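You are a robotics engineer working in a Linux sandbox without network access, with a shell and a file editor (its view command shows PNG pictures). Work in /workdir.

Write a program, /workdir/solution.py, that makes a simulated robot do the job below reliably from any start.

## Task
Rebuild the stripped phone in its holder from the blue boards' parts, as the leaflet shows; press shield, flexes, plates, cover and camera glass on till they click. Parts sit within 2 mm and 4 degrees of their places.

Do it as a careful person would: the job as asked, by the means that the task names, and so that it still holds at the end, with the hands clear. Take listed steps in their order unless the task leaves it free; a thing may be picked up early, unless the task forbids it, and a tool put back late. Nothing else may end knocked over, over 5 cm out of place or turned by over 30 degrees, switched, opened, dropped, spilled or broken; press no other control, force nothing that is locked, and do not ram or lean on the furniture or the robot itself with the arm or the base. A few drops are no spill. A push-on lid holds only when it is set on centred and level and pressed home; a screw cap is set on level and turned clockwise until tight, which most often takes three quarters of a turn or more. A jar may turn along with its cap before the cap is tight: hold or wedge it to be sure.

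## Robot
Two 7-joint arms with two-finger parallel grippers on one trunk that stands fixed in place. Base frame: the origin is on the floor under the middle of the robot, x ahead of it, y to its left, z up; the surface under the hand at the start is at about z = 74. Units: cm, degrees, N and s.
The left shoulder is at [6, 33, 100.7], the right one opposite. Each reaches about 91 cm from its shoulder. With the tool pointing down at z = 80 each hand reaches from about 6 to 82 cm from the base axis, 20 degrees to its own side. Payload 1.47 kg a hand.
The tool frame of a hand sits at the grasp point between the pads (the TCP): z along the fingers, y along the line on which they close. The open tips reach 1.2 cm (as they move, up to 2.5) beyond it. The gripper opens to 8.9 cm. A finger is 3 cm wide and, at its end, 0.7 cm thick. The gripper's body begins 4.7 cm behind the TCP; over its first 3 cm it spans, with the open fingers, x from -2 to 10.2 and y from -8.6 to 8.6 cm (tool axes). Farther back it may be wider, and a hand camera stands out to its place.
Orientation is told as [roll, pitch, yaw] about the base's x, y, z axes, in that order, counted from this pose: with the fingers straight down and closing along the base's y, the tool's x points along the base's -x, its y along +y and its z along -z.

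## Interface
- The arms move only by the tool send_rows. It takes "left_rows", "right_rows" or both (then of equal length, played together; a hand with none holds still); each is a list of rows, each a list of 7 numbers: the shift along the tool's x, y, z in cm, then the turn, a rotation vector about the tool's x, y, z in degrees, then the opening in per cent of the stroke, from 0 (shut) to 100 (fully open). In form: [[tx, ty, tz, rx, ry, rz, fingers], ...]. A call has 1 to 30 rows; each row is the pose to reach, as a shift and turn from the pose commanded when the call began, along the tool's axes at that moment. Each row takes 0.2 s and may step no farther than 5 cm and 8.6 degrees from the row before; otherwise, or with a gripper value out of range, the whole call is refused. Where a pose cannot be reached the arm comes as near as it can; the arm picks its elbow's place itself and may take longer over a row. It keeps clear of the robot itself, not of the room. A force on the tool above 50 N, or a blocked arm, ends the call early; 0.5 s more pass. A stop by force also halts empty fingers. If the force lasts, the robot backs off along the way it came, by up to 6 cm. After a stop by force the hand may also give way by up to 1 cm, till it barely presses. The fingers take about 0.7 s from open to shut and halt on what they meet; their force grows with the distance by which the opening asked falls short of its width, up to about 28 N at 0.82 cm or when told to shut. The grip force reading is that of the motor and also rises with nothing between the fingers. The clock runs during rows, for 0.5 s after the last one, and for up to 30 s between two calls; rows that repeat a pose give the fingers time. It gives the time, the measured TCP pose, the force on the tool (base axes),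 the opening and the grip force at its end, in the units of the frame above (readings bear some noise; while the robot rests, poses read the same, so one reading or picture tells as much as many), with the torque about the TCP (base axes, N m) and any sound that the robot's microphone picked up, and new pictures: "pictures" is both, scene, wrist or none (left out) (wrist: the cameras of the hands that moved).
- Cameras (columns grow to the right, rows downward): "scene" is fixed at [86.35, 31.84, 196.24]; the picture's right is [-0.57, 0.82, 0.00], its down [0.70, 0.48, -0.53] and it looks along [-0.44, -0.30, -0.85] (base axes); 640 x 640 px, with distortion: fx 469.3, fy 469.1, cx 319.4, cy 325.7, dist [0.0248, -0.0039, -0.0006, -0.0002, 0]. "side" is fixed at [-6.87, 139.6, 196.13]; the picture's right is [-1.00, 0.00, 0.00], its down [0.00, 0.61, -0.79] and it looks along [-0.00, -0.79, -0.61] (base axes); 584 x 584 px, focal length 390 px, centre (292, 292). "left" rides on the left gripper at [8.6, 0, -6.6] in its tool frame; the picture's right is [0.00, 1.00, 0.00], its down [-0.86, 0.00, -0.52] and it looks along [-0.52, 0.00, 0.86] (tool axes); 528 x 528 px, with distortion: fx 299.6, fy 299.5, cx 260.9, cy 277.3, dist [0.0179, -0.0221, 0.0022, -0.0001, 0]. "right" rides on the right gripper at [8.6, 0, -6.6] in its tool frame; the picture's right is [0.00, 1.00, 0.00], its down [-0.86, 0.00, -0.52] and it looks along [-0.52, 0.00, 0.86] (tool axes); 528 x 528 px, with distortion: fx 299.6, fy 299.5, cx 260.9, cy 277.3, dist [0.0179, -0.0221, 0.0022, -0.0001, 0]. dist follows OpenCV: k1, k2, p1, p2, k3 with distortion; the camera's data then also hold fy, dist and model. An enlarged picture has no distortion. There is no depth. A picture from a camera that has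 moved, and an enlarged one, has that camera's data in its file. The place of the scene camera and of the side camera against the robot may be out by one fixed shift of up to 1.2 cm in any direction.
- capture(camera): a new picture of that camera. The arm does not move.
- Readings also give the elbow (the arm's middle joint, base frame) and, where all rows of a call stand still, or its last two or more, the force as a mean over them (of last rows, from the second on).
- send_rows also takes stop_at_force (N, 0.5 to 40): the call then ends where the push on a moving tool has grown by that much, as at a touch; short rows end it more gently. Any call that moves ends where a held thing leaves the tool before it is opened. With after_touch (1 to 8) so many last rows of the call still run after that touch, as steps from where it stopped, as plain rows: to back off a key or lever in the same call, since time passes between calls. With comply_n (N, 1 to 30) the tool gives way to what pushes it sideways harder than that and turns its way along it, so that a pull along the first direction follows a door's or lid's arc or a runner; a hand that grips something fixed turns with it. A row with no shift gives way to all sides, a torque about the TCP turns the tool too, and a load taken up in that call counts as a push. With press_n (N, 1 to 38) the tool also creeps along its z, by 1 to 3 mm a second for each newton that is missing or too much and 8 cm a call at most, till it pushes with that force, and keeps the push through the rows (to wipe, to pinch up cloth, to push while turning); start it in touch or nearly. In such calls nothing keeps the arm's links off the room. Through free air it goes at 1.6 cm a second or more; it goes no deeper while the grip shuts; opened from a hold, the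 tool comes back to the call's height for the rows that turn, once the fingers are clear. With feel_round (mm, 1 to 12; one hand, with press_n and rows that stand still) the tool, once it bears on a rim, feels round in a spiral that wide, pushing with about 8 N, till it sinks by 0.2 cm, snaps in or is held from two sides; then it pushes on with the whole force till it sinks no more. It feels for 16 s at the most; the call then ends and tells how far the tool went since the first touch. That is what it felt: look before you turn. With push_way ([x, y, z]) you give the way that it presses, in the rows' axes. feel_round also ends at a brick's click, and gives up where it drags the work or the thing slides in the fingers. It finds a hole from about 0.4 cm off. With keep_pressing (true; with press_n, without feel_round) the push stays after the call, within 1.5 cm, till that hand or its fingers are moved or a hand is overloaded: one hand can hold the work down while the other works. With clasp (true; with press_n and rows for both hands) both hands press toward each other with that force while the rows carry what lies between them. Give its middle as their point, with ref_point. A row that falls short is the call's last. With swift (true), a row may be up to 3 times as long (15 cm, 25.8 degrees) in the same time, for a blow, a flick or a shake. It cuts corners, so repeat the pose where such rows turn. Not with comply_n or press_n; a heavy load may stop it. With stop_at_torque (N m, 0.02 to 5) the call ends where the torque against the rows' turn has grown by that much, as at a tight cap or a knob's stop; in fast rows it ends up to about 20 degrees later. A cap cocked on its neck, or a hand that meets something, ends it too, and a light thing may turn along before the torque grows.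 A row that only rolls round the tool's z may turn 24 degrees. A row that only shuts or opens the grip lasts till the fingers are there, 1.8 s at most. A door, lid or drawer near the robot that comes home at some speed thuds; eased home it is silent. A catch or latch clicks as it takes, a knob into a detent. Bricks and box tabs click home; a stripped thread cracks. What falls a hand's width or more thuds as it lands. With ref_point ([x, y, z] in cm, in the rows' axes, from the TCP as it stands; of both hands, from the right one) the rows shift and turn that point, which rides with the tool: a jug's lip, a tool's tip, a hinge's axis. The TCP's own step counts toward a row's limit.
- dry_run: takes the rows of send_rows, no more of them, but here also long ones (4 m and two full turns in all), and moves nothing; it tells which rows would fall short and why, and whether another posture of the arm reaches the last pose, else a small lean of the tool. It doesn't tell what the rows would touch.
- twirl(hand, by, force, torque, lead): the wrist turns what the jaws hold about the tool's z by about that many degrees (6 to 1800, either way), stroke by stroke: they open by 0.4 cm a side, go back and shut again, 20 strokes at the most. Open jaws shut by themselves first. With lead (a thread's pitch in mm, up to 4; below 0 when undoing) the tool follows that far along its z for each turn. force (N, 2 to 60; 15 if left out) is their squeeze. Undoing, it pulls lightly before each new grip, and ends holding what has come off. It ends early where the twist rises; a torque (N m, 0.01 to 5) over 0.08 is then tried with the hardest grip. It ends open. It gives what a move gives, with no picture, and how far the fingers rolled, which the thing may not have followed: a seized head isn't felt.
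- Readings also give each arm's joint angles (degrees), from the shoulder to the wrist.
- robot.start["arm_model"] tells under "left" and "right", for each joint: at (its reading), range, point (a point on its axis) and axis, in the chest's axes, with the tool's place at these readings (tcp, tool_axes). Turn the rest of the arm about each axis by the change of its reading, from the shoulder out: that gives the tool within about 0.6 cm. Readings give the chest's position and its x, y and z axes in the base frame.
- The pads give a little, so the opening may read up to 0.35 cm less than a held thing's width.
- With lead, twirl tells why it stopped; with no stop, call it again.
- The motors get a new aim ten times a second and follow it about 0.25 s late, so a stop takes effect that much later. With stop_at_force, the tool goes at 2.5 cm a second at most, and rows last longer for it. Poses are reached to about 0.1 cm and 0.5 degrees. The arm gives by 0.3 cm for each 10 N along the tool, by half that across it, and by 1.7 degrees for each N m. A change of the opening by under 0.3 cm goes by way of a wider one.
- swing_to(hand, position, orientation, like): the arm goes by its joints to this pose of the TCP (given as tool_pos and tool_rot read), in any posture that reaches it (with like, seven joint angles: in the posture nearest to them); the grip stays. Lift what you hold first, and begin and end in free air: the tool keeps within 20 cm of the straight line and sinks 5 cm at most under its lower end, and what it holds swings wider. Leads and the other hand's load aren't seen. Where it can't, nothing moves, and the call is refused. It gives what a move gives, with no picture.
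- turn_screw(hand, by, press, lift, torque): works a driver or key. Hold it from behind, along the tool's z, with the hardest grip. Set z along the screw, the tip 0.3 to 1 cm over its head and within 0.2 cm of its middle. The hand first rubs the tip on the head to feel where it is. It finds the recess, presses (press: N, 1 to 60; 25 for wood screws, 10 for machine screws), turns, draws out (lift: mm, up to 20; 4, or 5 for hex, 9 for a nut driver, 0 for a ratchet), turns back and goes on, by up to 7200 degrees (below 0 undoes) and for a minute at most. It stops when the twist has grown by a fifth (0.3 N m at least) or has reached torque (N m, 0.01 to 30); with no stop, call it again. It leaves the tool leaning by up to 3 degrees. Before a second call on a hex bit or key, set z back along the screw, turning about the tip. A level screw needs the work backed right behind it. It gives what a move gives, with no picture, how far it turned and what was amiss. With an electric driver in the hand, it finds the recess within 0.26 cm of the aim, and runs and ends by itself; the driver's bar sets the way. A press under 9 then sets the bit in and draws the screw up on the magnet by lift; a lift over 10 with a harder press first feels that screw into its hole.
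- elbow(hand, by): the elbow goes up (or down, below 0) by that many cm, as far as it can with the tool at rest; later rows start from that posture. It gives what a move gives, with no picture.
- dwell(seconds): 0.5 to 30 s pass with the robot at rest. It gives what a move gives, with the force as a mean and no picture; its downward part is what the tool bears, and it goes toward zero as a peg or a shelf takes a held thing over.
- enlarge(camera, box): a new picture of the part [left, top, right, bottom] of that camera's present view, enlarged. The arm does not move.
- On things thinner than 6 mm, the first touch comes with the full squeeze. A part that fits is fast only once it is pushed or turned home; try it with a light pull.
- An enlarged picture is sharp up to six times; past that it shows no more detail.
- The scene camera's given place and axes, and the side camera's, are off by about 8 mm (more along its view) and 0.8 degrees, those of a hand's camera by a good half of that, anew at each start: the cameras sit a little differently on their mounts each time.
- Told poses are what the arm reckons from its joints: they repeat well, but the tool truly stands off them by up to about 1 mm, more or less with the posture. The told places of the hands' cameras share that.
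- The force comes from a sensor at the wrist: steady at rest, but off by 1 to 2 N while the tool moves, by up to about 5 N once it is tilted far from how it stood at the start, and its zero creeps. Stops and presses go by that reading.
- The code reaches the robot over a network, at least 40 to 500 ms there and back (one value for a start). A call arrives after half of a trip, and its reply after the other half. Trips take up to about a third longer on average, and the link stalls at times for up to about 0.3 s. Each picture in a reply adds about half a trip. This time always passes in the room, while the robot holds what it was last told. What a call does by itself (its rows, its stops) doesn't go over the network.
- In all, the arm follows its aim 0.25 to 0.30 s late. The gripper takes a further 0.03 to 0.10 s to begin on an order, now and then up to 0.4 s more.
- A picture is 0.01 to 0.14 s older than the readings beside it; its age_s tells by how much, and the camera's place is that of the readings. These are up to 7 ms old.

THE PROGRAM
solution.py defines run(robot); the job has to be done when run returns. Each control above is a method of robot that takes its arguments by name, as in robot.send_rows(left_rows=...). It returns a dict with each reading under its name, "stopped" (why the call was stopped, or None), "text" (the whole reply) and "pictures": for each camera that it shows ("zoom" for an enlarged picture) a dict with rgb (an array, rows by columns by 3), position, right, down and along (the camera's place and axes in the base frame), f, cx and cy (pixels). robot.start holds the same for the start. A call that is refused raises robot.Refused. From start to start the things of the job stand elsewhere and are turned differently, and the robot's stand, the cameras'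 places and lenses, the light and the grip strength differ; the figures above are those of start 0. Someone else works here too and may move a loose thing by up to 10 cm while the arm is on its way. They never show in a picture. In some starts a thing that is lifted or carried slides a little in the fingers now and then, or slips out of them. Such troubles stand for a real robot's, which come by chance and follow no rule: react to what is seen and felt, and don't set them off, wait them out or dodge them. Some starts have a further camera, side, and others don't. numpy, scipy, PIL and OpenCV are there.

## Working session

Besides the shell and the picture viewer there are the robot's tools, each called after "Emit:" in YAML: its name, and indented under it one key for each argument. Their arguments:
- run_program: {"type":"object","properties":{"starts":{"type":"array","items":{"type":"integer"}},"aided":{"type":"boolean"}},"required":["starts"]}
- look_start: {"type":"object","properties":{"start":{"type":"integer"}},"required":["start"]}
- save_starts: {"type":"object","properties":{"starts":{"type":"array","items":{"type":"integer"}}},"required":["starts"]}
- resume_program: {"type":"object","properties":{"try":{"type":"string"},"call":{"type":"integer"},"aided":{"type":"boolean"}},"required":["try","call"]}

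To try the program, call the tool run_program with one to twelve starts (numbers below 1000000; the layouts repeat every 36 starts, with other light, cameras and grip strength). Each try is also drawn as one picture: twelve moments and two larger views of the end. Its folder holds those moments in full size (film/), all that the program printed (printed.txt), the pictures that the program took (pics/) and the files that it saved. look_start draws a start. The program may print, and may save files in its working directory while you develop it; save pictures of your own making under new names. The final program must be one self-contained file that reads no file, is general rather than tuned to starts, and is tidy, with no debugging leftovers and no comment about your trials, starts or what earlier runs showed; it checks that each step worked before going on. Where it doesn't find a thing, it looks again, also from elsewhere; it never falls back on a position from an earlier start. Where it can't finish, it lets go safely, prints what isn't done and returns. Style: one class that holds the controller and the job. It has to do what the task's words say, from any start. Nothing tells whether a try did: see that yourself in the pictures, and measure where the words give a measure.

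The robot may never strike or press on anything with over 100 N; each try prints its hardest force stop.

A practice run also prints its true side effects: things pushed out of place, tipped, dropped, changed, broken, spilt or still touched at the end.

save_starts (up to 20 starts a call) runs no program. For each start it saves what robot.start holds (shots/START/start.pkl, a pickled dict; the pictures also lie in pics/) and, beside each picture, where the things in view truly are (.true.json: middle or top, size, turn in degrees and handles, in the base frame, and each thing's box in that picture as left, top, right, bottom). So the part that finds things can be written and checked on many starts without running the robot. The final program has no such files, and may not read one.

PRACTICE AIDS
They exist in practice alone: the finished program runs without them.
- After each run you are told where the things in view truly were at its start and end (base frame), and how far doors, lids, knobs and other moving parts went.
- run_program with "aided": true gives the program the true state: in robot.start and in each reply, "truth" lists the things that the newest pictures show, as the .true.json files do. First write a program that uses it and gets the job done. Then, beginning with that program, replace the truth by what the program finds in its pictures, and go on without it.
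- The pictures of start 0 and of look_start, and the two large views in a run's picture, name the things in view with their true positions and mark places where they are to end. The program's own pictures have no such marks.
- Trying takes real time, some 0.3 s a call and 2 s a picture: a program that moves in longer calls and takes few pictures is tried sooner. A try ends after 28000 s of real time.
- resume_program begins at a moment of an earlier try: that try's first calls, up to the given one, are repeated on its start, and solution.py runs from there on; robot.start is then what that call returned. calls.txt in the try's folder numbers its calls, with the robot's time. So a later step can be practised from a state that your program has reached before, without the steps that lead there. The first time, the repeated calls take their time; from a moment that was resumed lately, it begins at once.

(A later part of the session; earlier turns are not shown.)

```bash
cd /workdir; cat core.py
```

```text
"""Rebuilds a stripped phone in its holder from the parts on the two blue boards.

Each hand leans 45 degrees outward and grips with the low corner of its pads, which
puts its camera right above the part. Parts, phone and fingers are measured by fitting
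their outlines to enlarged pictures; heights are taken by touch.

Poses are 4 x 4 matrices in cm. A thing's own axes: u along the phone toward its dock,
v across it toward the cameras' side, w up.
"""
from types import SimpleNamespace as Record

import cv2
import numpy as np
from scipy.ndimage import gaussian_filter1d, maximum_filter, maximum_filter1d
from scipy.spatial.transform import Rotation

SIDE = {"left": 1, "right": -1}
STROKE = 8.88
LEAN = 45
POSTURE = (15, 10, 0, 120, -30, 25, 40)
TABLE = 74.0
BOARD_THICKNESS = 0.5
PEDESTAL = 0.8
FLOOR_HEIGHT = 1.65

# The parts, by the leaflet's steps.
# home: place on the board. seat: what the part rests on, and where.
# shapes: each (u, v, length, breadth, corner radius, bottom, top); the first is the body.
# rings: half axes of printed ellipses, for a part whose body looks like its seat.
# grip: (u, v, w) of the pads' corner. width: what lies between the pads.
# clear: least height of that corner above the seat. spots: where the part is pressed.
# ends: where a fingertip slides it, if not at its spots.
PARTS = {
    "main board": dict(
        hand="left", home=(-3.0, -4.0), seat=("phone", -3.85, -0.8, 0), pocket=True,
        shapes=[(0, 0, 2.7, 3.6, 0.06, 0, 0.15), (-0.5, 0, 1.2, 1.6, 0.04, 0.15, 0.3),
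                (0.95, 1.1, 0.64, 1.04, 0.15, 0.15, 0.3), (0.95, -1.1, 0.64, 1.04, 0.15, 0.15, 0.3)],
        grip=(0, 0.45, -0.04), width=2.7, clear=0.18, spots=[(-0.5, 0, 0.3)]),
    "dock board": dict(
        hand="right", home=(-6.6, -11.5), seat=("phone", 5.25, 0, 0), pocket=True,
        shapes=[(0, 0, 2.3, 1.6, 0.06, 0, 0.14), (-0.76, 0.3, 0.64, 1.04, 0.15, 0.14, 0.28),
                (0.77, 0, 0.74, 0.86, 0.15, 0.14, 0.45)],
        grip=(0, 0, -0.04), width=2.3, clear=0.25, spots=[(0.77, 0, 0.45)]),
    "front camera": dict(
        hand="left", home=(0.0, -11.5), seat=("phone", -5.95, -2.05, 0), pocket=True,
        shapes=[(0, 0, 0.9, 0.9, 0.06, 0, 0.5), (0, 0, 0.7, 0.7, 0, 0.5, 0.5)],
        grip=(0, 0, 0.22), width=0.9, clear=0.25, spots=[(0, 0, 0.5)]),
    "ear speaker": dict(
        hand="left", home=(-4.2, -11.5), seat=("phone", -5.95, -0.2, 0), pocket=True,
        shapes=[(0, 0, 0.9, 1.5, 0.06, 0, 0.45), (0, 0, 0.7, 1.3, 0, 0.45, 0.45)],
        grip=(0, 0.3, 0.2), width=0.9, clear=0.25, spots=[(0, 0, 0.45)]),
    "wide camera": dict(
        hand="left", home=(4.2, -7.6), seat=("phone", -4.25, 1.95, 0), pocket=True,
        shapes=[(0, 0, 1.1, 1.1, 0.06, 0, 0.6), (0, 0, 0.8, 0.8, 0.4, 0.6, 0.75)],
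        grip=(0, 0, 0.24), width=1.1, clear=0.18, spots=[(0, 0, 0.75)]),
    "main camera": dict(
        hand="left", home=(4.2, -11.5), seat=("phone", -5.75, 1.95, 0), pocket=True,
        shapes=[(0, 0, 1.3, 1.3, 0.06, 0, 0.6), (0, 0, 1.0, 1.0, 0.5, 0.6, 0.75)],
        grip=(0, -0.48, 0.36), width=1.3, clear=0.66, spots=[(0, 0, 0.75)]),
    "coin motor": dict(
        hand="right", home=(3.2, -11.5), seat=("phone", 4.61, 2.05, 0), pocket=True,
        shapes=[(0, 0, 1.0, 1.0, 0.5, 0, 0.4), (0, 0, 0.71, 0.71, 0.355, 0.4, 0.4)],
        grip=(0, 0, 0.06), width=1.0, clear=0.18, spots=[(0, 0, 0.4)]),
    "headphone jack": dict(
        hand="right", home=(7.2, -11.5), seat=("phone", 5.87, 1.95, 0), pocket=True,
        shapes=[(0, 0, 1.1, 0.9, 0.06, 0, 0.5), (0.395, 0, 0.19, 0.8, 0, 0.5, 0.5)],
        grip=(0, 0, 0.26), width=1.1, clear=0.43, spots=[(0, 0, 0.5)]),
    "speaker box": dict(
        hand="right", home=(-1.2, -11.5), seat=("phone", 5.25, -2.0, 0), pocket=True,
        shapes=[(0, 0, 2.3, 1.3, 0.06, 0, 0.5), (0, 0, 2.1, 1.1, 0, 0.5, 0.5),
                (-0.36, 0, 1.22, 0.87, 0.33, 0.5, 0.5), (0.735, 0, 0.38, 0.38, 0.19, 0.5, 0.5)],
        grip=(0, 0, 0.22), width=2.3, clear=0.25, spots=[(0, 0, 0.5)]),
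    "battery": dict(
        hand="right", home=(-5.2, -5.4), seat=("phone", 0.8, -0.35, 0), pocket=True,
        shapes=[(0, 0, 6.0, 4.6, 0.1, 0, 0.45), (-2.72, 0, 0.54, 4.56, 0, 0.45, 0.45),
                (0.85, -0.93, 3.56, 2.4, 0.2, 0.45, 0.45), (0.85, -0.93, 3.44, 2.28, 0.16, 0.45, 0.45)],
        grip=(0, -0.2, 0.15), width=6.0, clear=0.18, spots=[(0, 0, 0.45)], ends=[(-2, 0, 0.45), (2, 0, 0.45)]),
    "chip shield": dict(
        hand="left", home=(3.0, -3.2), seat=("main board", -0.5, 0, 0.3),
        shapes=[(0, 0, 1.46, 1.86, 0.1, -0.15, 0.12)],
        grip=(0, 0.17, -0.08), width=1.46, clear=0.18, spots=[(0, 0, 0.12)], clicks=True),
    "charging coil": dict(
        hand="right", home=(5.0, -6.1), seat=("battery", 0.85, -0.93, 0.45),
        shapes=[(0, 0, 3.4, 2.3, 0.3, 0, 0.1)], rings=[(1.505, 1.015), (0.73, 0.332)],
        grip=(0, 0, -0.06), width=3.4, clear=0.06, spots=[(0, 0, 0.1)]),
    "battery flex": dict(
        hand="right", home=(5.6, -1.1), seat=("main board", 1.82, -1.1, 0.45),
        shapes=[(0, 0, 2.2, 0.85, 0.1, 0, 0.1), (0.8, 0, 0.42, 0.62, 0.1, 0.1, 0.1),
                (-0.87, 0, 0.45, 0.85, 0.05, 0.1, 0.1)],
        grip=(0, 0, -0.06), width=2.2, clear=0.05, spots=[(-0.87, 0, 0.1)], clicks=True),
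    "long flex": dict(
        hand="right", home=(-4.0, 0.3), seat=("phone", 0.8, 0.3, 0.45),
        shapes=[(0, 0, 7.85, 0.85, 0.1, 0, 0.1), (-3.69, 0, 0.46, 0.85, 0.05, 0.1, 0.1),
                (3.69, 0, 0.46, 0.85, 0.05, 0.1, 0.1)],
        grip=(0, 0, -0.08), width=7.85, clear=0.05, spots=[(-3.7, 0, 0.1), (3.7, 0, 0.1)], clicks=True),
    "dock plate": dict(
        hand="left", home=(3.6, 4.0), seat=("phone", 5.3, 0, 0.62),
        shapes=[(0, 0, 2.4, 5.3, 0.25, 0, 0.16), (0.7, 1.14, 0.32, 0.32, 0.16, 0.16, 0.16),
                (0.7, -1.07, 0.32, 0.32, 0.16, 0.16, 0.16), (-0.36, 2.03, 0.98, 0.165, 0, 0.16, 0.16),
                (-0.36, -2.03, 0.98, 0.165, 0, 0.16, 0.16)],
        grip=(0, 0, -0.05), width=2.4, clear=0.0, spots=[(0.3, 0, 0.16)], clicks=True),
    "board plate": dict(
        hand="left", home=(-2.2, 3.0), seat=("phone", -4.45, -0.65, 0.62),
        shapes=[(0, 0, 4.1, 3.9, 0.25, 0, 0.16), (-1.5, 1.62, 0.32, 0.32, 0.16, 0.16, 0.16),
                (-1.5, -0.53, 0.32, 0.32, 0.16, 0.16, 0.16), (0.38, 1.4, 2.38, 0.11, 0, 0.16, 0.16),
                (0.38, -1.41, 2.38, 0.11, 0, 0.16, 0.16)],
        grip=(0, 0, -0.05), width=4.1, clear=0.0, spots=[(-1.0, 0.4, 0.16)], clicks=True),
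    "back cover": dict(
        hand="right", home=(0.0, 8.5), seat=("phone", 0, 0, 0),
        shapes=[(0, 0, 13.6, 6.0, 0.6, 0, 0.93), (-4.98, 1.92, 2.96, 1.47, 0.2, 0.93, 0.93)],
        grip=(-6.63, 1.92, 0.5), width=0.34, clear=0.78, spots=[(0, 0, 0.93)],
        ends=[(-4.5, -0.5, 0.93), (4.5, 0, 0.93)], clicks=True),
    "camera glass": dict(
        hand="left", home=(0.0, 10.55), seat=("back cover", -5.0, 1.95, 0.8),
        shapes=[(0, 0, 3.28, 1.78, 0.3, 0.13, 0.34), (-0.73, 0, 1.06, 1.06, 0.53, 0.34, 0.34),
                (0.73, 0, 0.88, 0.88, 0.44, 0.34, 0.34)],
        grip=(0, 0, 0.1), width=3.28, clear=0.16, spots=[(0, 0, 0.34)], clicks=True),
}
BOARDS = {"left": (0, 0, 12.8, 27.8, 0.6, 0, 0), "right": (0, 0, 18.8, 27.8, 0.6, 0, 0)}
HOLDER = (0, 0, 16.5, 8.3, 0.6, -0.28, -0.28)
BEZEL = (0, 0, 14.47, 6.88, 1.0, -0.28, 0)
RIM = (0, 0, 13.11, 5.49, 0.6, 0, 0.22)
RIB_HEIGHT = 0.15
POCKET_PLAY = 0.06
BEVEL = 0.025
DRAG = 0.007  # how far opening fingers draw a part back, for each cm of its width


def frame(x=0.0, y=0.0, z=0.0, rx=0.0, ry=0.0, rz=0.0):
    """The pose with this shift and this rotation vector, in degrees."""
    pose = np.eye(4)
    pose[:3, :3] = Rotation.from_rotvec([rx, ry, rz], degrees=True).as_matrix()
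    pose[:3, 3] = x, y, z
    return pose


def between(start, end):
    """The shift and rotation vector that lead from start to end, in start's axes."""
    step = np.linalg.inv(start) @ end
    return np.r_[step[:3, 3], Rotation.from_matrix(step[:3, :3]).as_rotvec(degrees=True)]


def apply(pose, points):
    return np.asarray(points, float) @ pose[:3, :3].T + pose[:3, 3]


def yaw_of(pose):
    return np.degrees(np.arctan2(pose[1, 0], pose[0, 0]))


def level(pose, height=None):
    """The same place and heading without tilt, at another height if one is given."""
    return frame(*pose[:2, 3], pose[2, 3] if height is None else height, rz=yaw_of(pose))


def finger_length(gap):
    """How far the tips reach beyond the TCP; the fingers swing on an arc."""
    return np.sqrt(30.25 - (gap / 2 - 0.894) ** 2) - 2.99


def corner(gap, lean=LEAN):
    """The level frame midway between the pads' low corners, in the tool's frame."""
    c, s = np.cos(np.radians(lean)), np.sin(np.radians(lean))
    return np.array([[0, c, s, -1.5], [1, 0, 0, 0], [0, s, -c, finger_length(gap)], [0, 0, 0, 1]])


def tool_for(place, gap, lean=LEAN):
    return place @ np.linalg.inv(corner(gap, lean))


def outline(shapes, inward=False, walls=False, sign=0, spacing=0.15):
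    """Edge points as rows: place, normal, tangent, depth of the wall below, sign of contrast."""
    rows = []
    for u, v, length, breadth, radius, bottom, top in shapes:
        half = np.array([length, breadth]) / 2 - radius
        marks = []
        for angle in np.arange(4) * np.pi / 2:
            normal = np.round([np.cos(angle), np.sin(angle)])
            along = np.array([-normal[1], normal[0]])
            run = abs(along) @ half - 0.04
            if run > 0:
                for t in np.linspace(-run, run, max(int(2 * run / spacing), 8)):
                    marks.append((normal * (half + radius) + t * along, normal))
            if radius > 0.155:
                for turn in angle + np.radians([9, 27, 45, 63, 81]):
                    ray = np.array([np.cos(turn), np.sin(turn)])
                    marks.append(((normal + along) * half + radius * ray, ray))
        for point, normal in marks:
            normal = -normal if inward else normal
            rows.append([u + point[0], v + point[1], top, *normal, 0, -normal[1], normal[0], 0,
                         (top - bottom) * walls, sign])
    return np.array(rows)


def ring_outline(rings, height):
    rows = []
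    for a, b in rings:
        for turn in np.linspace(0, 2 * np.pi, 60, endpoint=False):
            c, s = np.cos(turn), np.sin(turn)
            x, y = np.array([b * c, a * s]) / np.hypot(b * c, a * s)
            rows.append([a * c, b * s, height, x, y, 0, -y, x, 0, 0, 0])
    return np.array(rows)


def finger_outline(gap):
    """The fingers' edges that the hand camera sees against the table, in the tool's frame."""
    length, rows = finger_length(gap), []
    c, s = np.cos(np.radians(38.5)), np.sin(np.radians(38.5))
    for side in (-1, 1):
        face, inward = side * (gap / 2 + 0.013), (0, -side, 0)
        rows += [(x, face, length - 0.089, *inward, 1, 0, 0) for x in np.linspace(-1.1, 1.1, 16)]
        rows += [(-1.49, face, length - z, *inward, 0, 0, 1) for z in np.linspace(0.5, 3.0, 16)]
        rows += [(1.142 + 0.4 * c, face + side * y, length - 0.348 + 0.4 * s, c, 0, s, 0, 1, 0)
                 for y in np.linspace(0.2, 0.45, 8)]
        rows += [(1.542, face + side * 0.667, length - z, 0, side, 0, 0, 0, 1) for z in np.linspace(0.5, 1.3, 6)]
    return np.c_[rows, np.zeros(len(rows)), np.ones(len(rows))]


def moved(pose, edges):
    out = edges.copy()
    out[:, 0:3] = apply(pose, edges[:, 0:3])
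    out[:, 3:6] = edges[:, 3:6] @ pose[:3, :3].T
    out[:, 6:9] = edges[:, 6:9] @ pose[:3, :3].T
    return out


def block(pose, shape, margin=0.0):
    """A shape as a box that hides what lies behind it: its middle's pose and half sizes."""
    u, v, length, breadth, _, bottom, top = shape
    return pose @ frame(u, v, (bottom + top) / 2), np.array([length / 2 + margin, breadth / 2 + margin, (top - bottom) / 2])


def hidden(points, eye, blocks):
    """Which points cannot be seen from the eye."""
    out = np.zeros(points.shape[:-1], bool)
    for pose, half in blocks:
        inverse = np.linalg.inv(pose)
        start = apply(inverse, points)
        way = apply(inverse, eye) - start + 1e-9
        a, b = (-half - start) / way, (half - start) / way
        out |= np.minimum(a, b).max(-1).clip(0) < np.maximum(a, b).min(-1).clip(None, 1)
    return out


def project(shot, points):
    local = apply(np.linalg.inv(shot.camera), points)
    x, y = (local[..., :2] / local[..., 2:].clip(0.1)).clip(-1.5, 1.5).T
    k1, k2, p1, p2, k3 = shot.dist
    r = x * x + y * y
    gain = 1 + r * (k1 + r * (k2 + r * k3))
    warped = np.array([x * gain + 2 * p1 * x * y + p2 * (r + 2 * x * x), y * gain + p1 * (r + 2 * y * y) + 2 * p2 * x * y])
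    return warped.T * shot.focal + shot.centre


def in_view(shot, pixels, margin=4):
    return ((pixels > margin) & (pixels < np.array(shot.image.shape[1::-1]) - 1 - margin)).all(-1)


def sample(image, pixels):
    pixels = pixels.astype(np.float32)
    return cv2.remap(image, pixels[..., 0], pixels[..., 1], cv2.INTER_LINEAR, borderMode=cv2.BORDER_REPLICATE)


def sight(shot, edges, pose, blocks):
    """Where a model's visible edges fall in a picture, and how they move with its pose."""
    eye = shot.camera[:3, 3]
    points, normals = edges[:, 0:3].copy(), edges[:, 3:6]
    facing = ((apply(np.linalg.inv(pose), eye) - points) * normals).sum(1) > 0
    points[:, 2] -= facing * edges[:, 9]
    seen = in_view(shot, project(shot, apply(pose, points)))
    seen &= ~hidden(apply(pose, points + 0.04 * normals + [0, 0, 0.01]), eye, [*shot.blocks, *blocks])
    points, edges = points[seen], edges[seen]
    pixels = project(shot, apply(pose, points))
    along = project(shot, apply(pose, points + 0.01 * edges[:, 6:9])) - pixels
    along /= np.linalg.norm(along, axis=1, keepdims=True)
    across = along[:, ::-1] * [-1, 1]
    across *= np.sign(((project(shot, apply(pose, points + 0.01 * edges[:, 3:6])) - pixels) * across).sum(1))[:, None]
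    slopes = np.stack([((project(shot, apply(pose @ frame(*step), points)) - pixels) * across).sum(1) / 1e-3
                       for step in 1e-3 * np.eye(6)], 1)
    return Record(shot=shot, pixels=pixels, along=along, across=across, slopes=slopes, sign=edges[:, 10], index=np.flatnonzero(seen))


def contrast(view, reach):
    """Edge strength at every half pixel along each edge point's normal, reach pixels to either side."""
    offsets = np.arange(-2 * reach - 8, 2 * reach + 9) / 2
    line = view.pixels[:, None] + offsets[:, None] * view.across[:, None]
    profile = sum(sample(view.shot.image, line + k * view.along[:, None]) for k in (-3, -1.5, 0, 1.5, 3)) / 5
    slope = 2 * gaussian_filter1d(profile, 2, axis=1, order=1)[:, 8:-8]
    signed = (view.sign[:, None] * slope.sum(2) / 1.7).clip(0)
    return np.where(view.sign[:, None] == 0, np.linalg.norm(slope, axis=2), signed)


def fit(shots, edges, guess, reach, spread, blocks=()):
    """Fits an edge model's pose to pictures; returns it with the share of edges that were found.

    reach: how far to search in up to three of the six freedoms. spread: how far each may be off.
< truncated lines 297-544 >
...IGHT)
                   for part in self.parts.values() if part.pocket and part.name not in self.fitted]
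        edges = np.vstack([outline([BEZEL], walls=True, sign=1), outline([HOLDER], spacing=0.4)]
                          + [outline([pocket], inward=True, walls=True, sign=1) for pocket in pockets])
        length, breadth = RIM[2:4]
        walls = [(s * (length / 2 + 0.1), 0, 0.2, breadth, 0, 0, RIM[6]) for s in (-1, 1)]
        walls += [(0, s * (breadth / 2 + 0.1), length, 0.2, 0, 0, RIM[6]) for s in (-1, 1)]
        boxes = [block(np.eye(4), wall) for wall in walls]
        boxes += [block(pose, self.parts[name].shapes[0], 0.04) for name, pose in self.fitted.items() if name != "phone"]
        return edges, boxes

    def measure_phone(self, hand, blocks=(), reach=0.15, spread=(0.1, 0.1, 0.05, 0.1, 0.1, 0.2)):
        edges, boxes = self.phone_outline()
        guess = self.phone[hand]
        boxes = [(guess @ pose, half) for pose, half in boxes]
        shot = self.look(hand, guess[:3, 3], 17)
        pose, quality = fit([shot], edges, guess, (reach, reach, 0, 0, 0, 4 * reach), spread, [*boxes, *blocks])
        return pose if quality > 0.45 else guess

    # The job

    def survey(self, hand):
        """Calibrates a hand's camera and finds its board and the phone, from another place if need be."""
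        yaws = np.arange(-136, -43, 2)
        for x, y, height in ((60, 18, 21), (64, 14, 27), (56, 24, 27), (64, 22, 16)):
            if not self.swing(hand, tool_for(frame(x, y * SIDE[hand], TABLE + height, rz=-90), 5, 31), POSTURE):
                continue
            self.move(hand, (self.aim[hand], 6, 1))
            if not self.calibrate(hand):
                continue
            shot = self.capture(hand)
            for found, edges, middle, span, lies, scale in (
                    (self.board, self.board_outline(hand), (68, 18 * SIDE[hand], TABLE + PEDESTAL), 36, BOARD_THICKNESS, 4),
                    (self.phone, self.phone_outline()[0], (72, 5, TABLE + FLOOR_HEIGHT), 25, FLOOR_HEIGHT, 6)):
                _, pose = search([shot], edges, middle, span, yaws, scale)[0]
                pose, quality = fit([shot], edges, level(pose, TABLE + lies), (0.5, 0.5, 0, 0, 0, 2), (1, 1, 0, 0, 0, 3))
                if quality > 0.65:
                    found[hand] = pose
            if hand in self.board and hand in self.phone:
                return
        raise RuntimeError(f"the {hand} hand's camera does not find its board and the phone")

    def sound(self, hand, place):
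        """The height at which the fingertips meet a surface that is seen at this place."""
        for _ in range(3):
            self.reach(hand, tool_for(level(place) @ frame(z=1.6), 1), 1)
            height = self.touch(hand, place[2, 3], 0.4)
            self.lift(hand, 2, pace=1)
            if height is not None and abs(height - place[2, 3]) < 0.25:
                return height
        raise RuntimeError(f"the {hand} hand does not feel a surface where it is seen")

    def study(self, hand):
        """Takes the heights of a hand's board and of the phone's floor by touch, and measures the phone."""
        self.use(hand)
        self.board[hand][2, 3] = self.sound(hand, self.board[hand] @ frame(0, -9 if hand == "right" else -8))
        for part in self.parts.values():
            if part.hand == hand:
                part.pose = self.board[hand] @ frame(*part.home, PEDESTAL)
        self.reach(hand, tool_for(level(self.phone[hand]) @ frame(0.8, -0.3, 1.6), 1), 1)
        self.phone[hand] = self.measure_phone(hand, reach=0.4, spread=(0.5, 0.5, 0.3, 0.5, 0.5, 2))
        middle = self.phone[hand] @ frame(0.8, -0.3)
        self.floor[hand] = self.sound(hand, middle) - middle[2, 3]

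    def seat_of(self, part):
        """The part's place in the phone's frame."""
        return self.fitted[part.seat[0]] @ frame(*part.seat[1:])

    def felt(self, hand, pose):
        """A pose seen in the phone, made level and set to the height at which the fingers meet it."""
        return level(frame(z=self.floor[hand]) @ pose)

    def goal(self, part, phone):
        return self.felt(part.hand, phone @ self.seat_of(part))

    def holds(self, part):
        return abs(self.gap(part.hand) - part.width) < 0.2 and self.reading[part.hand + "_gripper_force"] > 2.5

    def view(self, part, pose):
        return self.look(part.hand, pose[:3, 3], part.size + 2.5)

    def matches(self, part, shots, place, span, turn, count):
        """Fits a part to the likeliest places within span cm and turn degrees of a place; as (pose, quality)."""
        step = np.clip(12 / part.size, 1, 8)
        yaws = yaw_of(place) + np.arange(-turn, turn, step)
        edges = outline(part.shapes) if span > 3 else part.edges
        found = search(shots, edges, place[:3, 3] + [0, 0, part.top], span, yaws, 10 if span > 3 else 20)
        return [fit(shots, edges, level(pose, place[2, 3]), (0.15, 0.15, 0, 0, 0, step), (0.3, 0.3, 0.1, 0, 0, step))
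                for _, pose in found[:count]]

    def measure(self, part, place, reach, spread):
        """Measures a part that should lie at a place, or else near it; returns its pose and the fit's quality."""
        shots = [self.view(part, place)]
        pose, quality = fit(shots, part.edges, place, reach, spread)
        if quality < 0.8:
            other, better = max(self.matches(part, shots, place, 1.5, 30, 4), key=lambda match: match[1])
            if better > quality + 0.08:
                return other, better
        return pose, quality

    def approach(self, part, place):
        """Brings the open fingers over a place and measures the part there; tells whether it is seen."""
        for _ in range(2):
            over = level(place @ frame(*part.grip), max(place[2, 3], TABLE + 1.2) + 1.6)
            if not self.reach(part.hand, tool_for(over, part.width), min(part.width + 0.7, STROKE)):
                return False
            pose, quality = self.measure(part, place, (0.5, 0.5, 0, 0, 0, 2), (1, 1, 0, 0, 0, 1))
            if quality < 0.62:
                return False
            shift, place = between(place, pose), pose
            if np.linalg.norm(shift[:2]) < 0.7 and abs(shift[5]) < 4:
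                break
        part.pose = place
        return True

    def seek(self, part, middle):
        """Looks from two sides for a part that has strayed to near a point; returns likely poses, the best first."""
        hand, shots = part.hand, []
        for side in (-4, 4):
            self.reach(hand, tool_for(frame(middle[0] - 8, middle[1] + side, TABLE + 13, rz=-90), 0, 40), 0)
            shots.append(self.look(hand, [*middle[:2], TABLE + 1], 24 + part.size))
        found = []
        for height in (0, BOARD_THICKNESS, BOARD_THICKNESS + PEDESTAL, FLOOR_HEIGHT + 0.2):
            found += self.matches(part, shots, frame(*middle[:2], TABLE + height), 12, 180, 5)
        taken = [other.pose[:2, 3] for other in self.parts.values() if other is not part and other.name not in self.fitted]
        poses = []
        for pose, quality in sorted(found, key=lambda match: -match[1]):
            if quality > 0.45 and all(np.linalg.norm(pose[:2, 3] - point) > 0.7 for point in taken):
                taken.append(pose[:2, 3])
                poses.append(pose if pose[1, 0] < 0 else pose @ frame(rz=180))
        return poses[:3]

    def locate(self, part):
        """Finds a part that is not where it was, and leaves the open fingers over it."""
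        for place in (part.pose, self.board[part.hand], self.phone[part.hand]):
            if any(self.approach(part, pose) for pose in self.seek(part, place[:3, 3])):
                return
        raise RuntimeError(f"the {part.name} is not to be found")

    def pick(self, part, deeper):
        """Lifts a part from where it was measured; returns its pose in the tool's frame, or None."""
        hand, width = part.hand, part.width
        wide, squeeze = self.opening[hand], max(width - 0.3, 0) if width > 0.6 else 0
        grip = part.pose @ frame(*part.grip) @ frame(z=-deeper)
        target = tool_for(grip, width)
        if not self.move(hand, (frame(z=1) @ target, wide, 1), (frame(z=0.3) @ target, wide, 0.35), (target, wide, 0.15), stop_at_force=3):
            target = tool_for(level(grip, max(self.tip(hand)[2, 3] + 0.02, grip[2, 3])), width)
        self.move(hand, (target, wide, 1), (target, squeeze, 1))
        held = np.linalg.inv(self.tool(hand)) @ part.pose
        self.move(hand, (frame(z=0.3) @ target, squeeze, 0.3), (frame(z=max(TABLE + 3.1 - part.pose[2, 3], 1)) @ target, squeeze, 0.8))
        return held if self.holds(part) else None

    def regard(self, part, held):
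        """Measures how a part sits in the fingers, which centre it; returns its pose in the tool's frame, or None."""
        if not self.holds(part):
            return None
        tool, pads, pivot = self.tool(part.hand), corner(part.width), frame(*part.grip)
        guess = tool @ pads @ frame(0, *(np.linalg.inv(pads) @ held @ pivot)[1:3, 3])
        length, sag = part.shapes[0][2], 2 if part.width < 0.6 else 0
        pose, quality = fit([self.view(part, tool @ held)], moved(np.linalg.inv(pivot), part.edges), guess,
                            (0, 0.5, 0, 0, 0, 0.3 * length), (0.005, 0.3, 0, sag, sag, 0.06 * length))
        return np.linalg.inv(tool) @ (pose if quality > 0.5 else guess) @ np.linalg.inv(pivot)

    def release(self, part, target):
        hand, squeeze, ajar = part.hand, self.opening[part.hand], part.width + 0.4
        self.move(hand, (frame(z=0.4) @ target, squeeze, 0.4), (target, squeeze, 0.2))
        self.move(hand, (target, ajar, 1), (frame(z=1.0) @ target, ajar, 0.5), (frame(z=1.3) @ target, min(ajar + 1.5, STROKE), 1))

    def place(self, part, held):
        """Carries a part to its seat and lets it go; tells whether it got there."""
        hand = part.hand
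        hover = 1.2 - part.shapes[0][5] - 0.6 * self.seat_of(part)[2, 3]
        self.travel(hand, frame(z=hover) @ self.goal(part, self.phone[hand]) @ np.linalg.inv(held), self.opening[hand], 3)
        part.pose = level(self.tool(hand) @ held, part.pose[2, 3])
        held = self.regard(part, held)
        if held is None:
            return False
        phone = self.measure_phone(hand, [block(self.tool(hand) @ held, part.shapes[0], 0.05)])
        drop = max(part.clear - (np.linalg.inv(held) @ corner(part.width))[2, 3], 0.02)
        self.release(part, self.goal(part, phone) @ frame(0, DRAG * part.width, drop) @ np.linalg.inv(held))
        return True

    def inspect(self, part):
        """Measures a part in the phone; returns its pose in its seat's frame, or None."""
        seat = self.measure_phone(part.hand) @ self.seat_of(part)
        turn = 1.5 if part.pocket else 5
        pose, quality = self.measure(part, seat @ frame(z=0.1 * part.clicks), (0.3, 0.3, 0, 0, 0, turn),
                                     (0.2, 0.2, 0.006 * part.size, 0, 0, turn))
        offset = level(np.linalg.inv(seat) @ pose, 0)
        part.pose = self.felt(part.hand, seat @ offset)
        return offset if quality > 0.6 else None

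    def feel(self, part, spot):
        """Sets the shut fingertips on a spot of a part; returns how proud it stands, or None."""
        place = part.pose @ frame(*spot)
        self.reach(part.hand, tool_for(frame(z=1) @ place, 0.1), 0.1)
        height = self.touch(part.hand, place[2, 3] + 0.15, 0.4)
        return None if height is None else height - place[2, 3]

    def slide(self, part, offset):
        """Draws a part toward its seat under a fingertip."""
        hand = part.hand
        spot = max(part.ends or part.spots, key=lambda point: np.linalg.norm(apply(offset, point) - point))
        way = part.pose[:3, :3] @ (spot - apply(offset, spot))
        if self.feel(part, spot) is not None:
            down = frame(z=-0.1) @ self.aim[hand]
            way *= 1 + (0.08 if part.pocket else 0.02) / np.linalg.norm(way)
            self.move(hand, (down, 0.1, 1), (down, 0.1, 1), *[(frame(*way) @ down, 0.1, 0.1)] * 3)
        self.lift(hand, 1.3)
        self.lift(hand, 0, opening=STROKE)

    def press(self, part):
        """Feels whether a part lies flat, and presses it if it has to click; tells whether it is home."""
        for spot in part.spots:
            proud = self.feel(part, spot)
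            if part.clicks and proud is not None and -0.15 < proud < 0.25:
                self.push(part.hand, 8 if self.clicked else 16)
            else:
                self.lift(part.hand, 1.3)
        return self.clicked if part.clicks else proud is not None and -0.1 < proud < 0.13

    def settle(self, part):
        """Checks a part that was let go over its seat and brings it home; tells whether it is."""
        half = np.array([*part.shapes[0][2:4], 0]) / 2
        corners = half * [[1, 1, 0], [1, -1, 0], [-1, 1, 0], [-1, -1, 0]]
        for attempt in range(6):
            offset = self.inspect(part)
            if offset is None:
                if not self.clicked:
                    return False
                offset = np.eye(4)
            stray = abs(apply(offset, corners) - corners).max()
            if self.clicked or stray < (0.075 if part.pocket else 0.13) + 0.01 * attempt:
                if self.press(part):
                    self.fitted[part.name] = self.seat_of(part) @ offset
                    return True
            elif stray > 1 or abs(yaw_of(offset)) > 12:
                return False
            self.slide(part, offset)
        return False

    def fit_part(self, part):
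        """Picks, places and checks a part, and fetches it again where it goes astray."""
        self.use(part.hand)
        self.clicked, in_sight, misses = False, True, 0
        for _ in range(6):
            if not (in_sight and self.approach(part, part.pose)):
                self.locate(part)
            held = self.pick(part, 0.07 * misses)
            misses = misses + 1 if held is None else 0
            in_sight = held is None or self.place(part, held)
            if held is not None and in_sight and self.settle(part):
                return
        raise RuntimeError(f"the {part.name} does not go home")

    def prepare(self):
        for hand in SIDE:
            self.survey(hand)
        self.active = "left"
        for hand in ("right", "left"):
            self.study(hand)

    def work(self):
        try:
            self.prepare()
            for part in self.parts.values():
                self.fit_part(part)
        except (RuntimeError, self.robot.Refused) as trouble:
            print("Stopped:", trouble)
        if self.active:
            self.park(self.active)
        missing = [name for name in self.parts if name not in self.fitted]
        print("Not fitted: " + ", ".join(missing) if missing else "The phone is rebuilt.")


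def run(robot):
    PhoneBuilder(robot).work()
```

```bash
cd /workdir; sed -n 292,548p core.py
```

```text
def fit(shots, edges, guess, reach, spread, blocks=()):
    """Fits an edge model's pose to pictures; returns it with the share of edges that were found.

    reach: how far to search in up to three of the six freedoms. spread: how far each may be off.
    """
    pose, reach, spread = guess, np.array(reach, float), np.array(spread, float)
    axes, free = np.flatnonzero(reach), np.flatnonzero(spread)

    def views():
        return [view for view in (sight(shot, edges, pose, blocks) for shot in shots) if len(view.pixels) > 5]

    for _ in range(2 if len(axes) else 0):
        seen = views()
        if not seen:
            return guess, 0.0
        slopes = np.vstack([view.slopes[:, axes] for view in seen])
        travel = abs(slopes).max(0) * reach[axes]
        counts = np.ceil(travel / 0.8).clip(1, 12).astype(int)
        steps = reach[axes] / counts
        grid = np.stack(np.meshgrid(*[np.arange(-n, n + 1) * s for n, s in zip(counts, steps)])).reshape(len(axes), -1)
        span = int(travel.sum()) + 2
        strength = np.vstack([contrast(view, span) for view in seen])
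        strength = maximum_filter1d(strength / (strength + 0.03), 2 * int((travel / counts).max()) + 1, axis=1)
        cells = np.rint(2 * (slopes @ grid + span)).astype(int)
        change = np.zeros(6)
        change[axes] = grid[:, np.take_along_axis(strength, cells, 1).sum(0).argmax()]
        pose = pose @ frame(*change)
        reach[axes] = np.minimum(3 * steps, reach[axes])

    offsets = np.arange(-24, 25) / 2
    for band in (3, 2.5, 2, 2):
        seen = views()
        if not seen:
            return guess, 0.0
        slopes = np.vstack([view.slopes for view in seen])
        grain = np.clip(BEVEL * abs(slopes[:, :2]).max(), 1, 3)
        slopes, span = slopes[:, free], band * grain
        strength = np.vstack([contrast(view, 12) for view in seen])
        peaks = (strength >= np.roll(strength, 1, 1)) & (strength > np.roll(strength, -1, 1)) & (abs(offsets) <= span)
        best = (peaks * strength * np.exp(-(offsets / span) ** 2)).argmax(1).clip(1, 47)
        before, peak, after = (strength[np.arange(len(best)), best + k] for k in (-1, 0, 1))
        gaps = offsets[best] + 0.25 * (before - after) / (before - 2 * peak + after - 1e-9)
        found = (abs(gaps) <= span + 0.5) & (peak > max(0.008, 3 * np.percentile(strength, 30)))
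        gaps = np.where(found, gaps, 0)
        drift = between(guess, pose)[free]
        step = np.zeros(len(free))
        for _ in range(6):
            weights = found * peak / (peak + 0.03) / (1 + ((gaps - slopes @ step) / grain) ** 2)
            weights *= 150 * len(seen) / len(gaps) / grain ** 2
            step = np.linalg.solve(slopes.T * weights @ slopes + np.diag(spread[free] ** -2),
                                   slopes.T * weights @ gaps - drift / spread[free] ** 2)
        change = np.zeros(6)
        change[free] = step
        pose = pose @ frame(*change)
    return pose, float(np.mean(found & (abs(gaps - slopes @ step) < 1.3 * grain)))


def search(shots, edges, middle, span, yaws, scale):
    """Level poses within span of middle at which an edge model matches best, as (score, pose)."""
    radius = int(np.linalg.norm(edges[:, :2], axis=1).max() * scale) + 4
    ticks = np.arange(-span * scale - radius, span * scale + radius) / scale
    ground = np.dstack(np.meshgrid(ticks, ticks, [0.0])) + middle
    field, count = np.zeros(ground.shape[:2], complex), np.zeros(ground.shape[:2])
    for shot in shots:
        pixels = project(shot, ground)
        seen = in_view(shot, pixels) & ~hidden(ground, shot.camera[:3, 3], shot.blocks)
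        blur = 0.5 * shot.focal[0] / (shot.camera[2, 3] - middle[2]) / scale
        image = sample(cv2.GaussianBlur(shot.image, (0, 0), blur), pixels)
        twice = ((cv2.Sobel(image, -1, 1, 0) + 1j * cv2.Sobel(image, -1, 0, 1)) ** 2).sum(2) / 64
        size = np.sqrt(abs(twice)) + 1e-9
        field += seen * twice / (size * (size + 0.02))
        count += seen
    field = (field / count.clip(1)).astype(np.complex64)
    inner, scores = np.s_[radius:-radius, radius:-radius], []
    for yaw in yaws:
        turned = moved(frame(rz=yaw), edges)
        cells = np.rint(turned[:, :2] * scale).astype(int) + radius
        kernel = np.zeros((2 * radius + 1,) * 2, np.complex64)
        np.add.at(kernel, (cells[:, 1], cells[:, 0]), (turned[:, 3] + 1j * turned[:, 4]) ** 2 / len(edges))
        scores.append(sum(cv2.filter2D(f(field).copy(), -1, f(kernel).copy(), borderType=cv2.BORDER_CONSTANT)
                          for f in (np.real, np.imag))[inner])
    score, turn = np.max(scores, 0), np.argmax(scores, 0)
    cells = np.argwhere(score == maximum_filter(score, scale + 1))
    cells = sorted(map(tuple, cells), key=lambda cell: -score[cell])[:30]
    return [(float(score[cell]), frame(*ground[inner][cell], rz=yaws[turn[cell]])) for cell in cells]


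class PhoneBuilder:
    """Moves the arms, measures with the hand cameras and does the job."""

    def __init__(self, robot):
        self.robot = robot
        self.reading = robot.start
        usual = dict(pocket=False, clicks=False, rings=None, ends=None, pose=None)
        self.parts = {name: Record(name=name, **{**usual, **entry}) for name, entry in PARTS.items()}
        for part in self.parts.values():
            part.size, part.top = max(part.shapes[0][2:4]), part.shapes[0][6]
            part.edges = ring_outline(part.rings, part.top) if part.rings else outline(part.shapes)
        self.aim = {hand: self.tool(hand) for hand in SIDE}
        self.opening = dict.fromkeys(SIDE, STROKE)
        self.mount = {hand: np.linalg.inv(self.tool(hand)) @ self.camera_of(robot.start["pictures"][hand]) for hand in SIDE}
        self.phone = {}
        self.floor = {}
        self.board = {}
        self.fitted = {"phone": np.eye(4)}
        self.active = None
        self.clicked = False

    # Arms

    def tool(self, hand):
        pose = frame(*self.reading[hand + "_tool_pos"])
        turn = Rotation.from_euler("xyz", self.reading[hand + "_tool_rot"], degrees=True)
        pose[:3, :3] = turn.as_matrix() @ np.diag([-1, 1, -1])
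        return pose

    def gap(self, hand):
        return self.reading[hand + "_finger_gap"]

    def tip(self, hand):
        return self.tool(hand) @ corner(self.gap(hand))

    def note(self, reply):
        self.reading = reply
        self.clicked |= "snap" in str(reply.get("heard"))

    def move(self, hand, *legs, **options):
        """Runs legs of (tool pose, opening in cm, cm a row); tells whether the last pose was reached."""
        path, here = [], self.aim[hand]
        for target, opening, pace in legs:
            way = between(here, target)
            count = int(max(1, np.ceil(np.linalg.norm(way[:3]) / pace - 1e-6), np.ceil(np.linalg.norm(way[3:]) / 8)))
            path += [(here @ frame(*(way * k / count)), opening) for k in range(1, count + 1)]
            here = target
        for first in range(0, len(path), 30):
            chunk = path[first:first + 30]
            rows = [[*between(self.aim[hand], pose).tolist(), float(np.clip(100 * opening / STROKE, 0, 100))]
                    for pose, opening in chunk]
            self.note(self.robot.send_rows(**{hand + "_rows": rows}, **options))
            self.aim[hand], self.opening[hand] = chunk[-1]
            if self.reading["stopped"] or "out of reach" in self.reading["text"]:
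                self.aim[hand] = self.tool(hand)
                return False
        return True

    def swing(self, hand, target, like):
        """Goes to a tool pose by the joints; tells whether the robot could."""
        turn = Rotation.from_matrix(target[:3, :3] @ np.diag([-1, 1, -1])).as_euler("xyz", degrees=True)
        try:
            self.note(self.robot.swing_to(hand=hand, position=target[:3, 3].tolist(), orientation=turn.tolist(), like=list(like)))
        except self.robot.Refused:
            return False
        self.aim[hand] = self.tool(hand) if self.reading["stopped"] else target
        return not self.reading["stopped"]

    def lift(self, hand, height, opening=None, pace=0.6):
        self.move(hand, (frame(z=height) @ self.aim[hand], self.opening[hand] if opening is None else opening, pace))

    def travel(self, hand, target, opening, pace=4.9):
        """Goes over to a tool pose by way of the greater height; the last swing sheds what the rows have strayed."""
        here = self.aim[hand]
        rise = max(target[2, 3] - here[2, 3], 0)
        legs = [(frame(z=rise) @ here, self.opening[hand], 2)] if rise > 0.2 else []
        if not self.move(hand, *legs, (target, opening, pace)):
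            return False
        self.swing(hand, target, self.reading[hand + "_joint angles"])
        return True

    def reach(self, hand, target, opening):
        """Travels with empty fingers; where the rows fall short, comes down again from the usual posture."""
        if self.travel(hand, target, opening):
            return True
        self.lift(hand, 10, pace=3)
        return self.swing(hand, frame(z=10) @ target, POSTURE) and self.travel(hand, target, opening)

    def touch(self, hand, expected, leeway):
        """Lowers the fingers gently on a surface about expected high; returns its height or None."""
        opening, tip = self.opening[hand], self.aim[hand] @ corner(self.gap(hand))
        near, beyond = (tool_for(level(tip, expected + d), self.gap(hand)) for d in (leeway, -leeway))
        if self.move(hand, (near, opening, 0.5), (beyond, opening, 0.1), stop_at_force=2):
            return None
        return self.tip(hand)[2, 3]

    def push(self, hand, force):
        """Presses straight down from a touch, then lifts off."""
        here = self.aim[hand]
        self.move(hand, *[(here, self.opening[hand], 1)] * 10, press_n=force, push_way=(-here[2, :3]).tolist(), comply_n=2)
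        self.lift(hand, force / 10 + 1.2)
        self.aim[hand] = self.tool(hand)

    def park(self, hand):
        """Goes aside by the joints, which also brings the elbow back up."""
        rest = tool_for(frame(52, 30 * SIDE[hand], TABLE + 16, rz=-90), self.opening[hand], 31)
        self.lift(hand, max(TABLE + 10 - self.tip(hand)[2, 3], 0), pace=3)
        if not self.swing(hand, rest, POSTURE):
            self.travel(hand, rest, self.opening[hand])

    def use(self, hand):
        """Takes the other hand out of the way."""
        if self.active not in (None, hand):
            self.park(self.active)
        self.active = hand

    # Cameras

    @staticmethod
    def camera_of(picture):
        pose = frame(*picture["position"])
        pose[:3, :3] = Rotation.from_matrix(np.stack([picture[k] for k in ("right", "down", "along")], 1)).as_matrix()
        return pose

    def shot(self, hand, picture):
        tool, gap = self.tool(hand), self.gap(hand)
        length = finger_length(gap)
        blocks = [(tool @ frame(0, side * (gap / 2 + y), length - z), np.array(half)) for side in (-1, 1)
                  for y, z, half in ((0.34, 2.95, (1.58, 0.39, 3.0)), (0.9, 3.5, (0.95, 0.5, 3.0)), (0.9, 6.5, (1.9, 1.9, 2.3)))]
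        return Record(image=np.sqrt(picture["rgb"].astype(np.float32) / 255), tool=tool, blocks=blocks,
                      camera=tool @ self.mount[hand], dist=picture.get("dist", np.zeros(5)),
                      focal=np.array([picture["f"], picture.get("fy", picture["f"])]),
                      centre=np.array([picture["cx"], picture["cy"]]))

    def capture(self, hand):
        return self.shot(hand, self.robot.capture(camera=hand)["pictures"][hand])

    def look(self, hand, point, size):
        """An enlarged picture that shows a square of this size around a point."""
        lens = self.robot.start["pictures"][hand]
        x, y, z = apply(np.linalg.inv(self.tool(hand) @ self.mount[hand]), point)
        width = lens["rgb"].shape[0]
        side = int(np.clip(max(size, 8) * lens["f"] / z, width / 6, width))
        left, top = (int(np.clip(c + lens["f"] * t / z - side / 2, 0, width - side)) for c, t in ((lens["cx"], x), (lens["cy"], y)))
        reply = self.robot.enlarge(camera=hand, box=[left, top, left + side, top + side])
        return self.shot(hand, reply["pictures"]["zoom"])

    def calibrate(self, hand):
        """Finds how the camera sits on its mount from the fingers' outline."""
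        shot = self.look(hand, apply(self.tool(hand), [0, 0, 1.2]), self.gap(hand) + 4)
        shot.blocks = []
        edges = moved(np.linalg.inv(self.mount[hand]), finger_outline(self.gap(hand)))
        pose, quality = fit([shot], edges, shot.camera, (1, 1, 1, 0, 0, 0), (0.5, 0.5, 0.5, 0.1, 0.1, 0.4))
        self.mount[hand] = self.mount[hand] @ np.linalg.inv(pose) @ shot.camera
        return quality > 0.6

    def board_outline(self, hand):
        edges = [outline([BOARDS[hand]], spacing=0.4)]
        edges += [moved(frame(*part.home, PEDESTAL), outline(part.shapes[:1], spacing=0.4))
                  for part in self.parts.values() if part.hand == hand]
        return np.vstack(edges)

    def phone_outline(self):
        """The edges of the phone as far as it is built, and the boxes that hide some of them."""
        pockets = [(*part.seat[1:3], part.shapes[0][2] + POCKET_PLAY, part.shapes[0][3] + POCKET_PLAY, 0.1, 0, RIB_HEIGHT)
                   for part in self.parts.values() if part.pocket and part.name not in self.fitted]
        edges = np.vstack([outline([BEZEL], walls=True, sign=1), outline([HOLDER], spacing=0.4)]
                          + [outline([pocket], inward=True, walls=True, sign=1) for pocket in pockets])
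        length, breadth = RIM[2:4]
```

```bash
cd /workdir; cat dev.py; cat mk.py; cat m0.py; cat sm.py; cat ed.py; cat off.py
```

```text
# ---------------- debugging harness ----------------
import pickle, base64, time, zlib
np.set_printoptions(suppress=True, linewidth=200, precision=3)
_fit = fit; _n = [0]; TAG = ['']
def overlay(shot, edges, pose, blocks):
    im = np.ascontiguousarray((shot.image ** 1.5 * 255).astype('u1')[..., ::-1])
    v = sight(shot, edges, pose, blocks)
    im = cv2.resize(im, None, fx=2, fy=2, interpolation=cv2.INTER_CUBIC)
    for p in v.pixels: cv2.circle(im, tuple(np.rint((p * 2 + .5) * 16).astype(int)), 20, (0, 0, 255), -1, cv2.LINE_AA, 4)
    return im
def fit(shots, edges, guess, reach, spread, blocks=()):
    pose, q = _fit(shots, edges, guess, reach, spread, blocks); _n[0] += 1
    name = f'f{_n[0]:03d}_{TAG[0]}'
    print(f'  fit {name} q={q:.2f} d={between(guess, pose)} at {pose[:3,3]} {yaw_of(pose):.2f}')
    cv2.imwrite(name + '.jpg', np.hstack([overlay(s, edges, pose, blocks) for s in shots]), [1, 88])
    ss = [{**vars(s), 'image': np.rint(s.image ** 2 * 255).astype('u1')} for s in shots]
    pickle.dump((ss, edges, guess, reach, spread, blocks, pose, q), open(name + '.pkl', 'wb'))
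    return pose, q
USUAL = ('t:', 'left_', 'right_', 'chest', 'left joints allow', 'right joints allow', 'stopped in')
class Spy:
    def __init__(s, robot, n=0): s._r = robot; s.start = robot.start; s.Refused = robot.Refused; s.n = n
    def __getattr__(s, k):
        f = getattr(s._r, k)
        def g(**kw):
            r = f(**kw); s.n += 1
            if k in ('capture', 'enlarge'): return r
            h = kw.get('hand') or ('left' if 'left_rows' in kw else 'right')
            o = Record(reading=r); T = PhoneBuilder.tool(o, h) @ corner(r[h + '_finger_gap'])
            e = between(level(T), T)[3:5]
            print(f"#{s.n} t{r['t']} {h[0]} tip {T[:3,3]} yaw {yaw_of(T):.1f} tilt {e.round(1)} gap {r[h+'_finger_gap']} {r[h+'_gripper_force']}N F {r[h+'_ft_force']} E {np.rint(r[h+'_elbow']).astype(int)} J {np.rint(r[h+'_joint angles']).astype(int)}", str(r['stopped'] or '')[:75], *[l[:260] for l in r['text'].split('\n') if l and not l.strip().startswith(USUAL+('hardest','stops so')) and 'joints allow' not in l])
            return r
        return g
KEEP = ('aim', 'opening', 'mount', 'correction', 'phone', 'floor', 'board', 'fitted', 'active')
class Dev(PhoneBuilder):
    def __init__(s, robot):
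        st = pickle.loads(zlib.decompress(base64.b64decode(STATE))) if STATE else None
        spy = Spy(robot, st['n'] if st else 0)
        if st: spy.start = {**robot.start, 'pictures': {h: {**p, 'rgb': np.zeros((528, 528, 3), 'u1')} for h, p in st['lens'].items()}}
        super().__init__(spy)
        if st:
            for k, v in st['vars'].items(): setattr(s, k, v)
            for n, p in st['poses'].items(): s.parts[n].pose = p
    def save(s, name):
        st = dict(n=s.robot.n, vars={k: v for k, v in vars(s).items() if k not in ('robot', 'reading', 'parts')}, poses={n: p.pose for n, p in s.parts.items()},
                  lens={h: {k: v for k, v in s.robot.start['pictures'][h].items() if k != 'rgb'} for h in SIDE})
        pickle.dump(st, open(f'state_{s.robot.n:03d}.pkl', 'wb')); print(f'== {name}: state {s.robot.n} t={s.reading["t"]}')
    def fit_part(s, part):
        s.save(part.name); TAG[0] = part.name.replace(' ', '_'); return super().fit_part(part)
    def inspect(s, part, *a, **k):
        r = super().inspect(part, *a, **k); print('RESULT', part.name, None if r is None else between(np.eye(4), r)[[0, 1, 5]]); return r
    def feel(s, part, *a, **k):
        r = super().feel(part, *a, **k); print('HEIGHT', part.name, r if r is None else round(r, 3)); return r
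    def slide(s, part, *a, **k):
        print('SLIDE', part.name); return super().slide(part, *a, **k)
    def pick(s, part, *a, **k):
        r = super().pick(part, *a, **k); print('GRIP', part.name, None if r is None else (np.linalg.inv(r) @ corner(part.width))[:3, 3]); return r
    def seek(s, part, middle):
        r = super().seek(part, middle); print('SEEK', part.name, middle, [(p[:3, 3].round(2).tolist(), round(yaw_of(p))) for p in r]); return r
    def release(s, part, target):
        print('TARGET', (target @ corner(part.width))[:3, 3]); return super().release(part, target)
    def snap(s, hand, point, size, name):
        sh = s.look(hand, point, size); cv2.imwrite(name + '.png', (sh.image ** 1.5 * 255).astype('u1')[..., ::-1]); return sh
# python3 mk.py            -> final program
# python3 mk.py main.py [state.pkl] -> debug build with that run()
import sys,base64,zlib
s=open('core.py').read()
if len(sys.argv)>1:
    st=base64.b64encode(zlib.compress(open(sys.argv[2],'rb').read())).decode() if len(sys.argv)>2 else ''
    s+=f'\nSTATE={st!r}\n'+open('dev.py').read()+'\n'+open(sys.argv[1]).read()
open('solution.py','w').write(s); compile(s,'solution.py','exec')
def run(robot):
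    b=Dev(robot); b.work(); b.save('end')
import sys,re
for d in sys.argv[1:]:
    print('#####',d); line=''
    for l in open(d+'/printed.txt'):
        l=l.rstrip()
        if l.startswith('=='): print(line); line=l[3:].split(':')[0][:10].ljust(10)+' '+l.split()[-2]
        elif l.startswith('  fit'): line+=' q'+re.search(r'q=(\S+)',l)[1][-3:].replace('.00','1')
        elif l.startswith('RESULT'): line+=' R'+(re.sub(r'\s+',' ',l[l.index('['):]) if '[' in l else 'None')
        elif l.startswith('HEIGHT'): line+=' H'+l.split()[-1]
        elif l.startswith('GRIP') and 'None' in l: line+=' NOGRIP'
        elif l.startswith('#'):
            if 'snap' in l: line+=' SNAP'
            for k in ('thud','left the tool','out of reach','blocked','crack'):
                if k in l: line+=' !'+k+l.split()[0]
            if 'stopped' in l and 'changed by' not in l: line+=' !STOP'+l.split()[0]
        elif not l.startswith(('GRIP','TARGET')): line+=' <'+l[:50]+'>'
    print(line)
# tiny edit helper: rep(old,new), method(name,text)
import re
S={'s':open('/workdir/core.py').read()}
def rep(a,b):
    assert S['s'].count(a)==1,(S['s'].count(a),a); S['s']=S['s'].replace(a,b)
def method(name,text,indent='    '):
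    s=S['s']; m=re.search(r'^'+indent+r'def '+name+r'\(',s,re.M); assert m,name
    e=re.compile(r'^\n+(?=('+indent+r'(def |# |@))|def |class )',re.M).search(s,m.end())
    S['s']=s[:m.start()]+(text.strip('\n')+'\n' if text else '')+s[e.start()+(0 if text else 1):]
def save(): open('/workdir/core.py','w').write(S['s']); compile(S['s'],'core','exec')
# offline helpers
import sys,os,glob; sys.path.insert(0,'/workdir')
exec(open('/workdir/core.py').read()); STATE=''; exec(open('/workdir/dev.py').read())
def loadfit(pat):
    f=sorted(glob.glob('/workdir/runs/'+pat+'.pkl'))[0] if not os.path.exists(pat) else pat
    ss,*rest=pickle.load(open(f,'rb'))
    return ([Record(**{**s,'image':np.sqrt(s['image'].astype('f4')/255)}) for s in ss],*rest)
def oldshot(r,n,fix):
    p=pickle.load(open(f'/workdir/runs/{r}_start0/{n}.pkl','rb'))
    return Record(image=np.sqrt(p['rgb'].astype('f4')/255),blocks=[],camera=PhoneBuilder.camera_of(p)@frame(*fix),dist=p.get('dist',np.zeros(5)),focal=np.array([p['f'],p.get('fy',p['f'])]),centre=np.array([p['cx'],p['cy']]))
def rect(sh,pose,w,h,res,z=0):
    g=np.dstack(np.meshgrid(np.arange(-w/2,w/2,1/res),np.arange(h/2,-h/2,-1/res),[z])); return sample(sh.image,project(sh,apply(pose,g)))
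def peaks(sh,pose,z,axis,span,at,half,thr=.012):
    s=np.arange(span[0],span[1],.004); t=np.linspace(at-half,at+half,15); g=np.zeros((15,len(s),3)); g[...,axis]=s; g[...,1-axis]=t[:,None]; g[...,2]=z
    p=sample(sh.image,project(sh,apply(pose,g))).mean(0); d=gaussian_filter1d(p,1.5,axis=0,order=1)*2.5; m=np.linalg.norm(d,axis=1)
    return ' '.join(f'{s[i]:.3f}({np.sign(d[i].sum())*m[i]*100:+.0f})' for i in range(2,len(s)-2) if m[i]==m[max(i-3,0):i+4].max() and m[i]>thr)
SHORT=dict(zip(PARTS,'board dock front ear wide main motor jack speaker battery shield coil bflex long dplate bplate cover glass'.split()))
```

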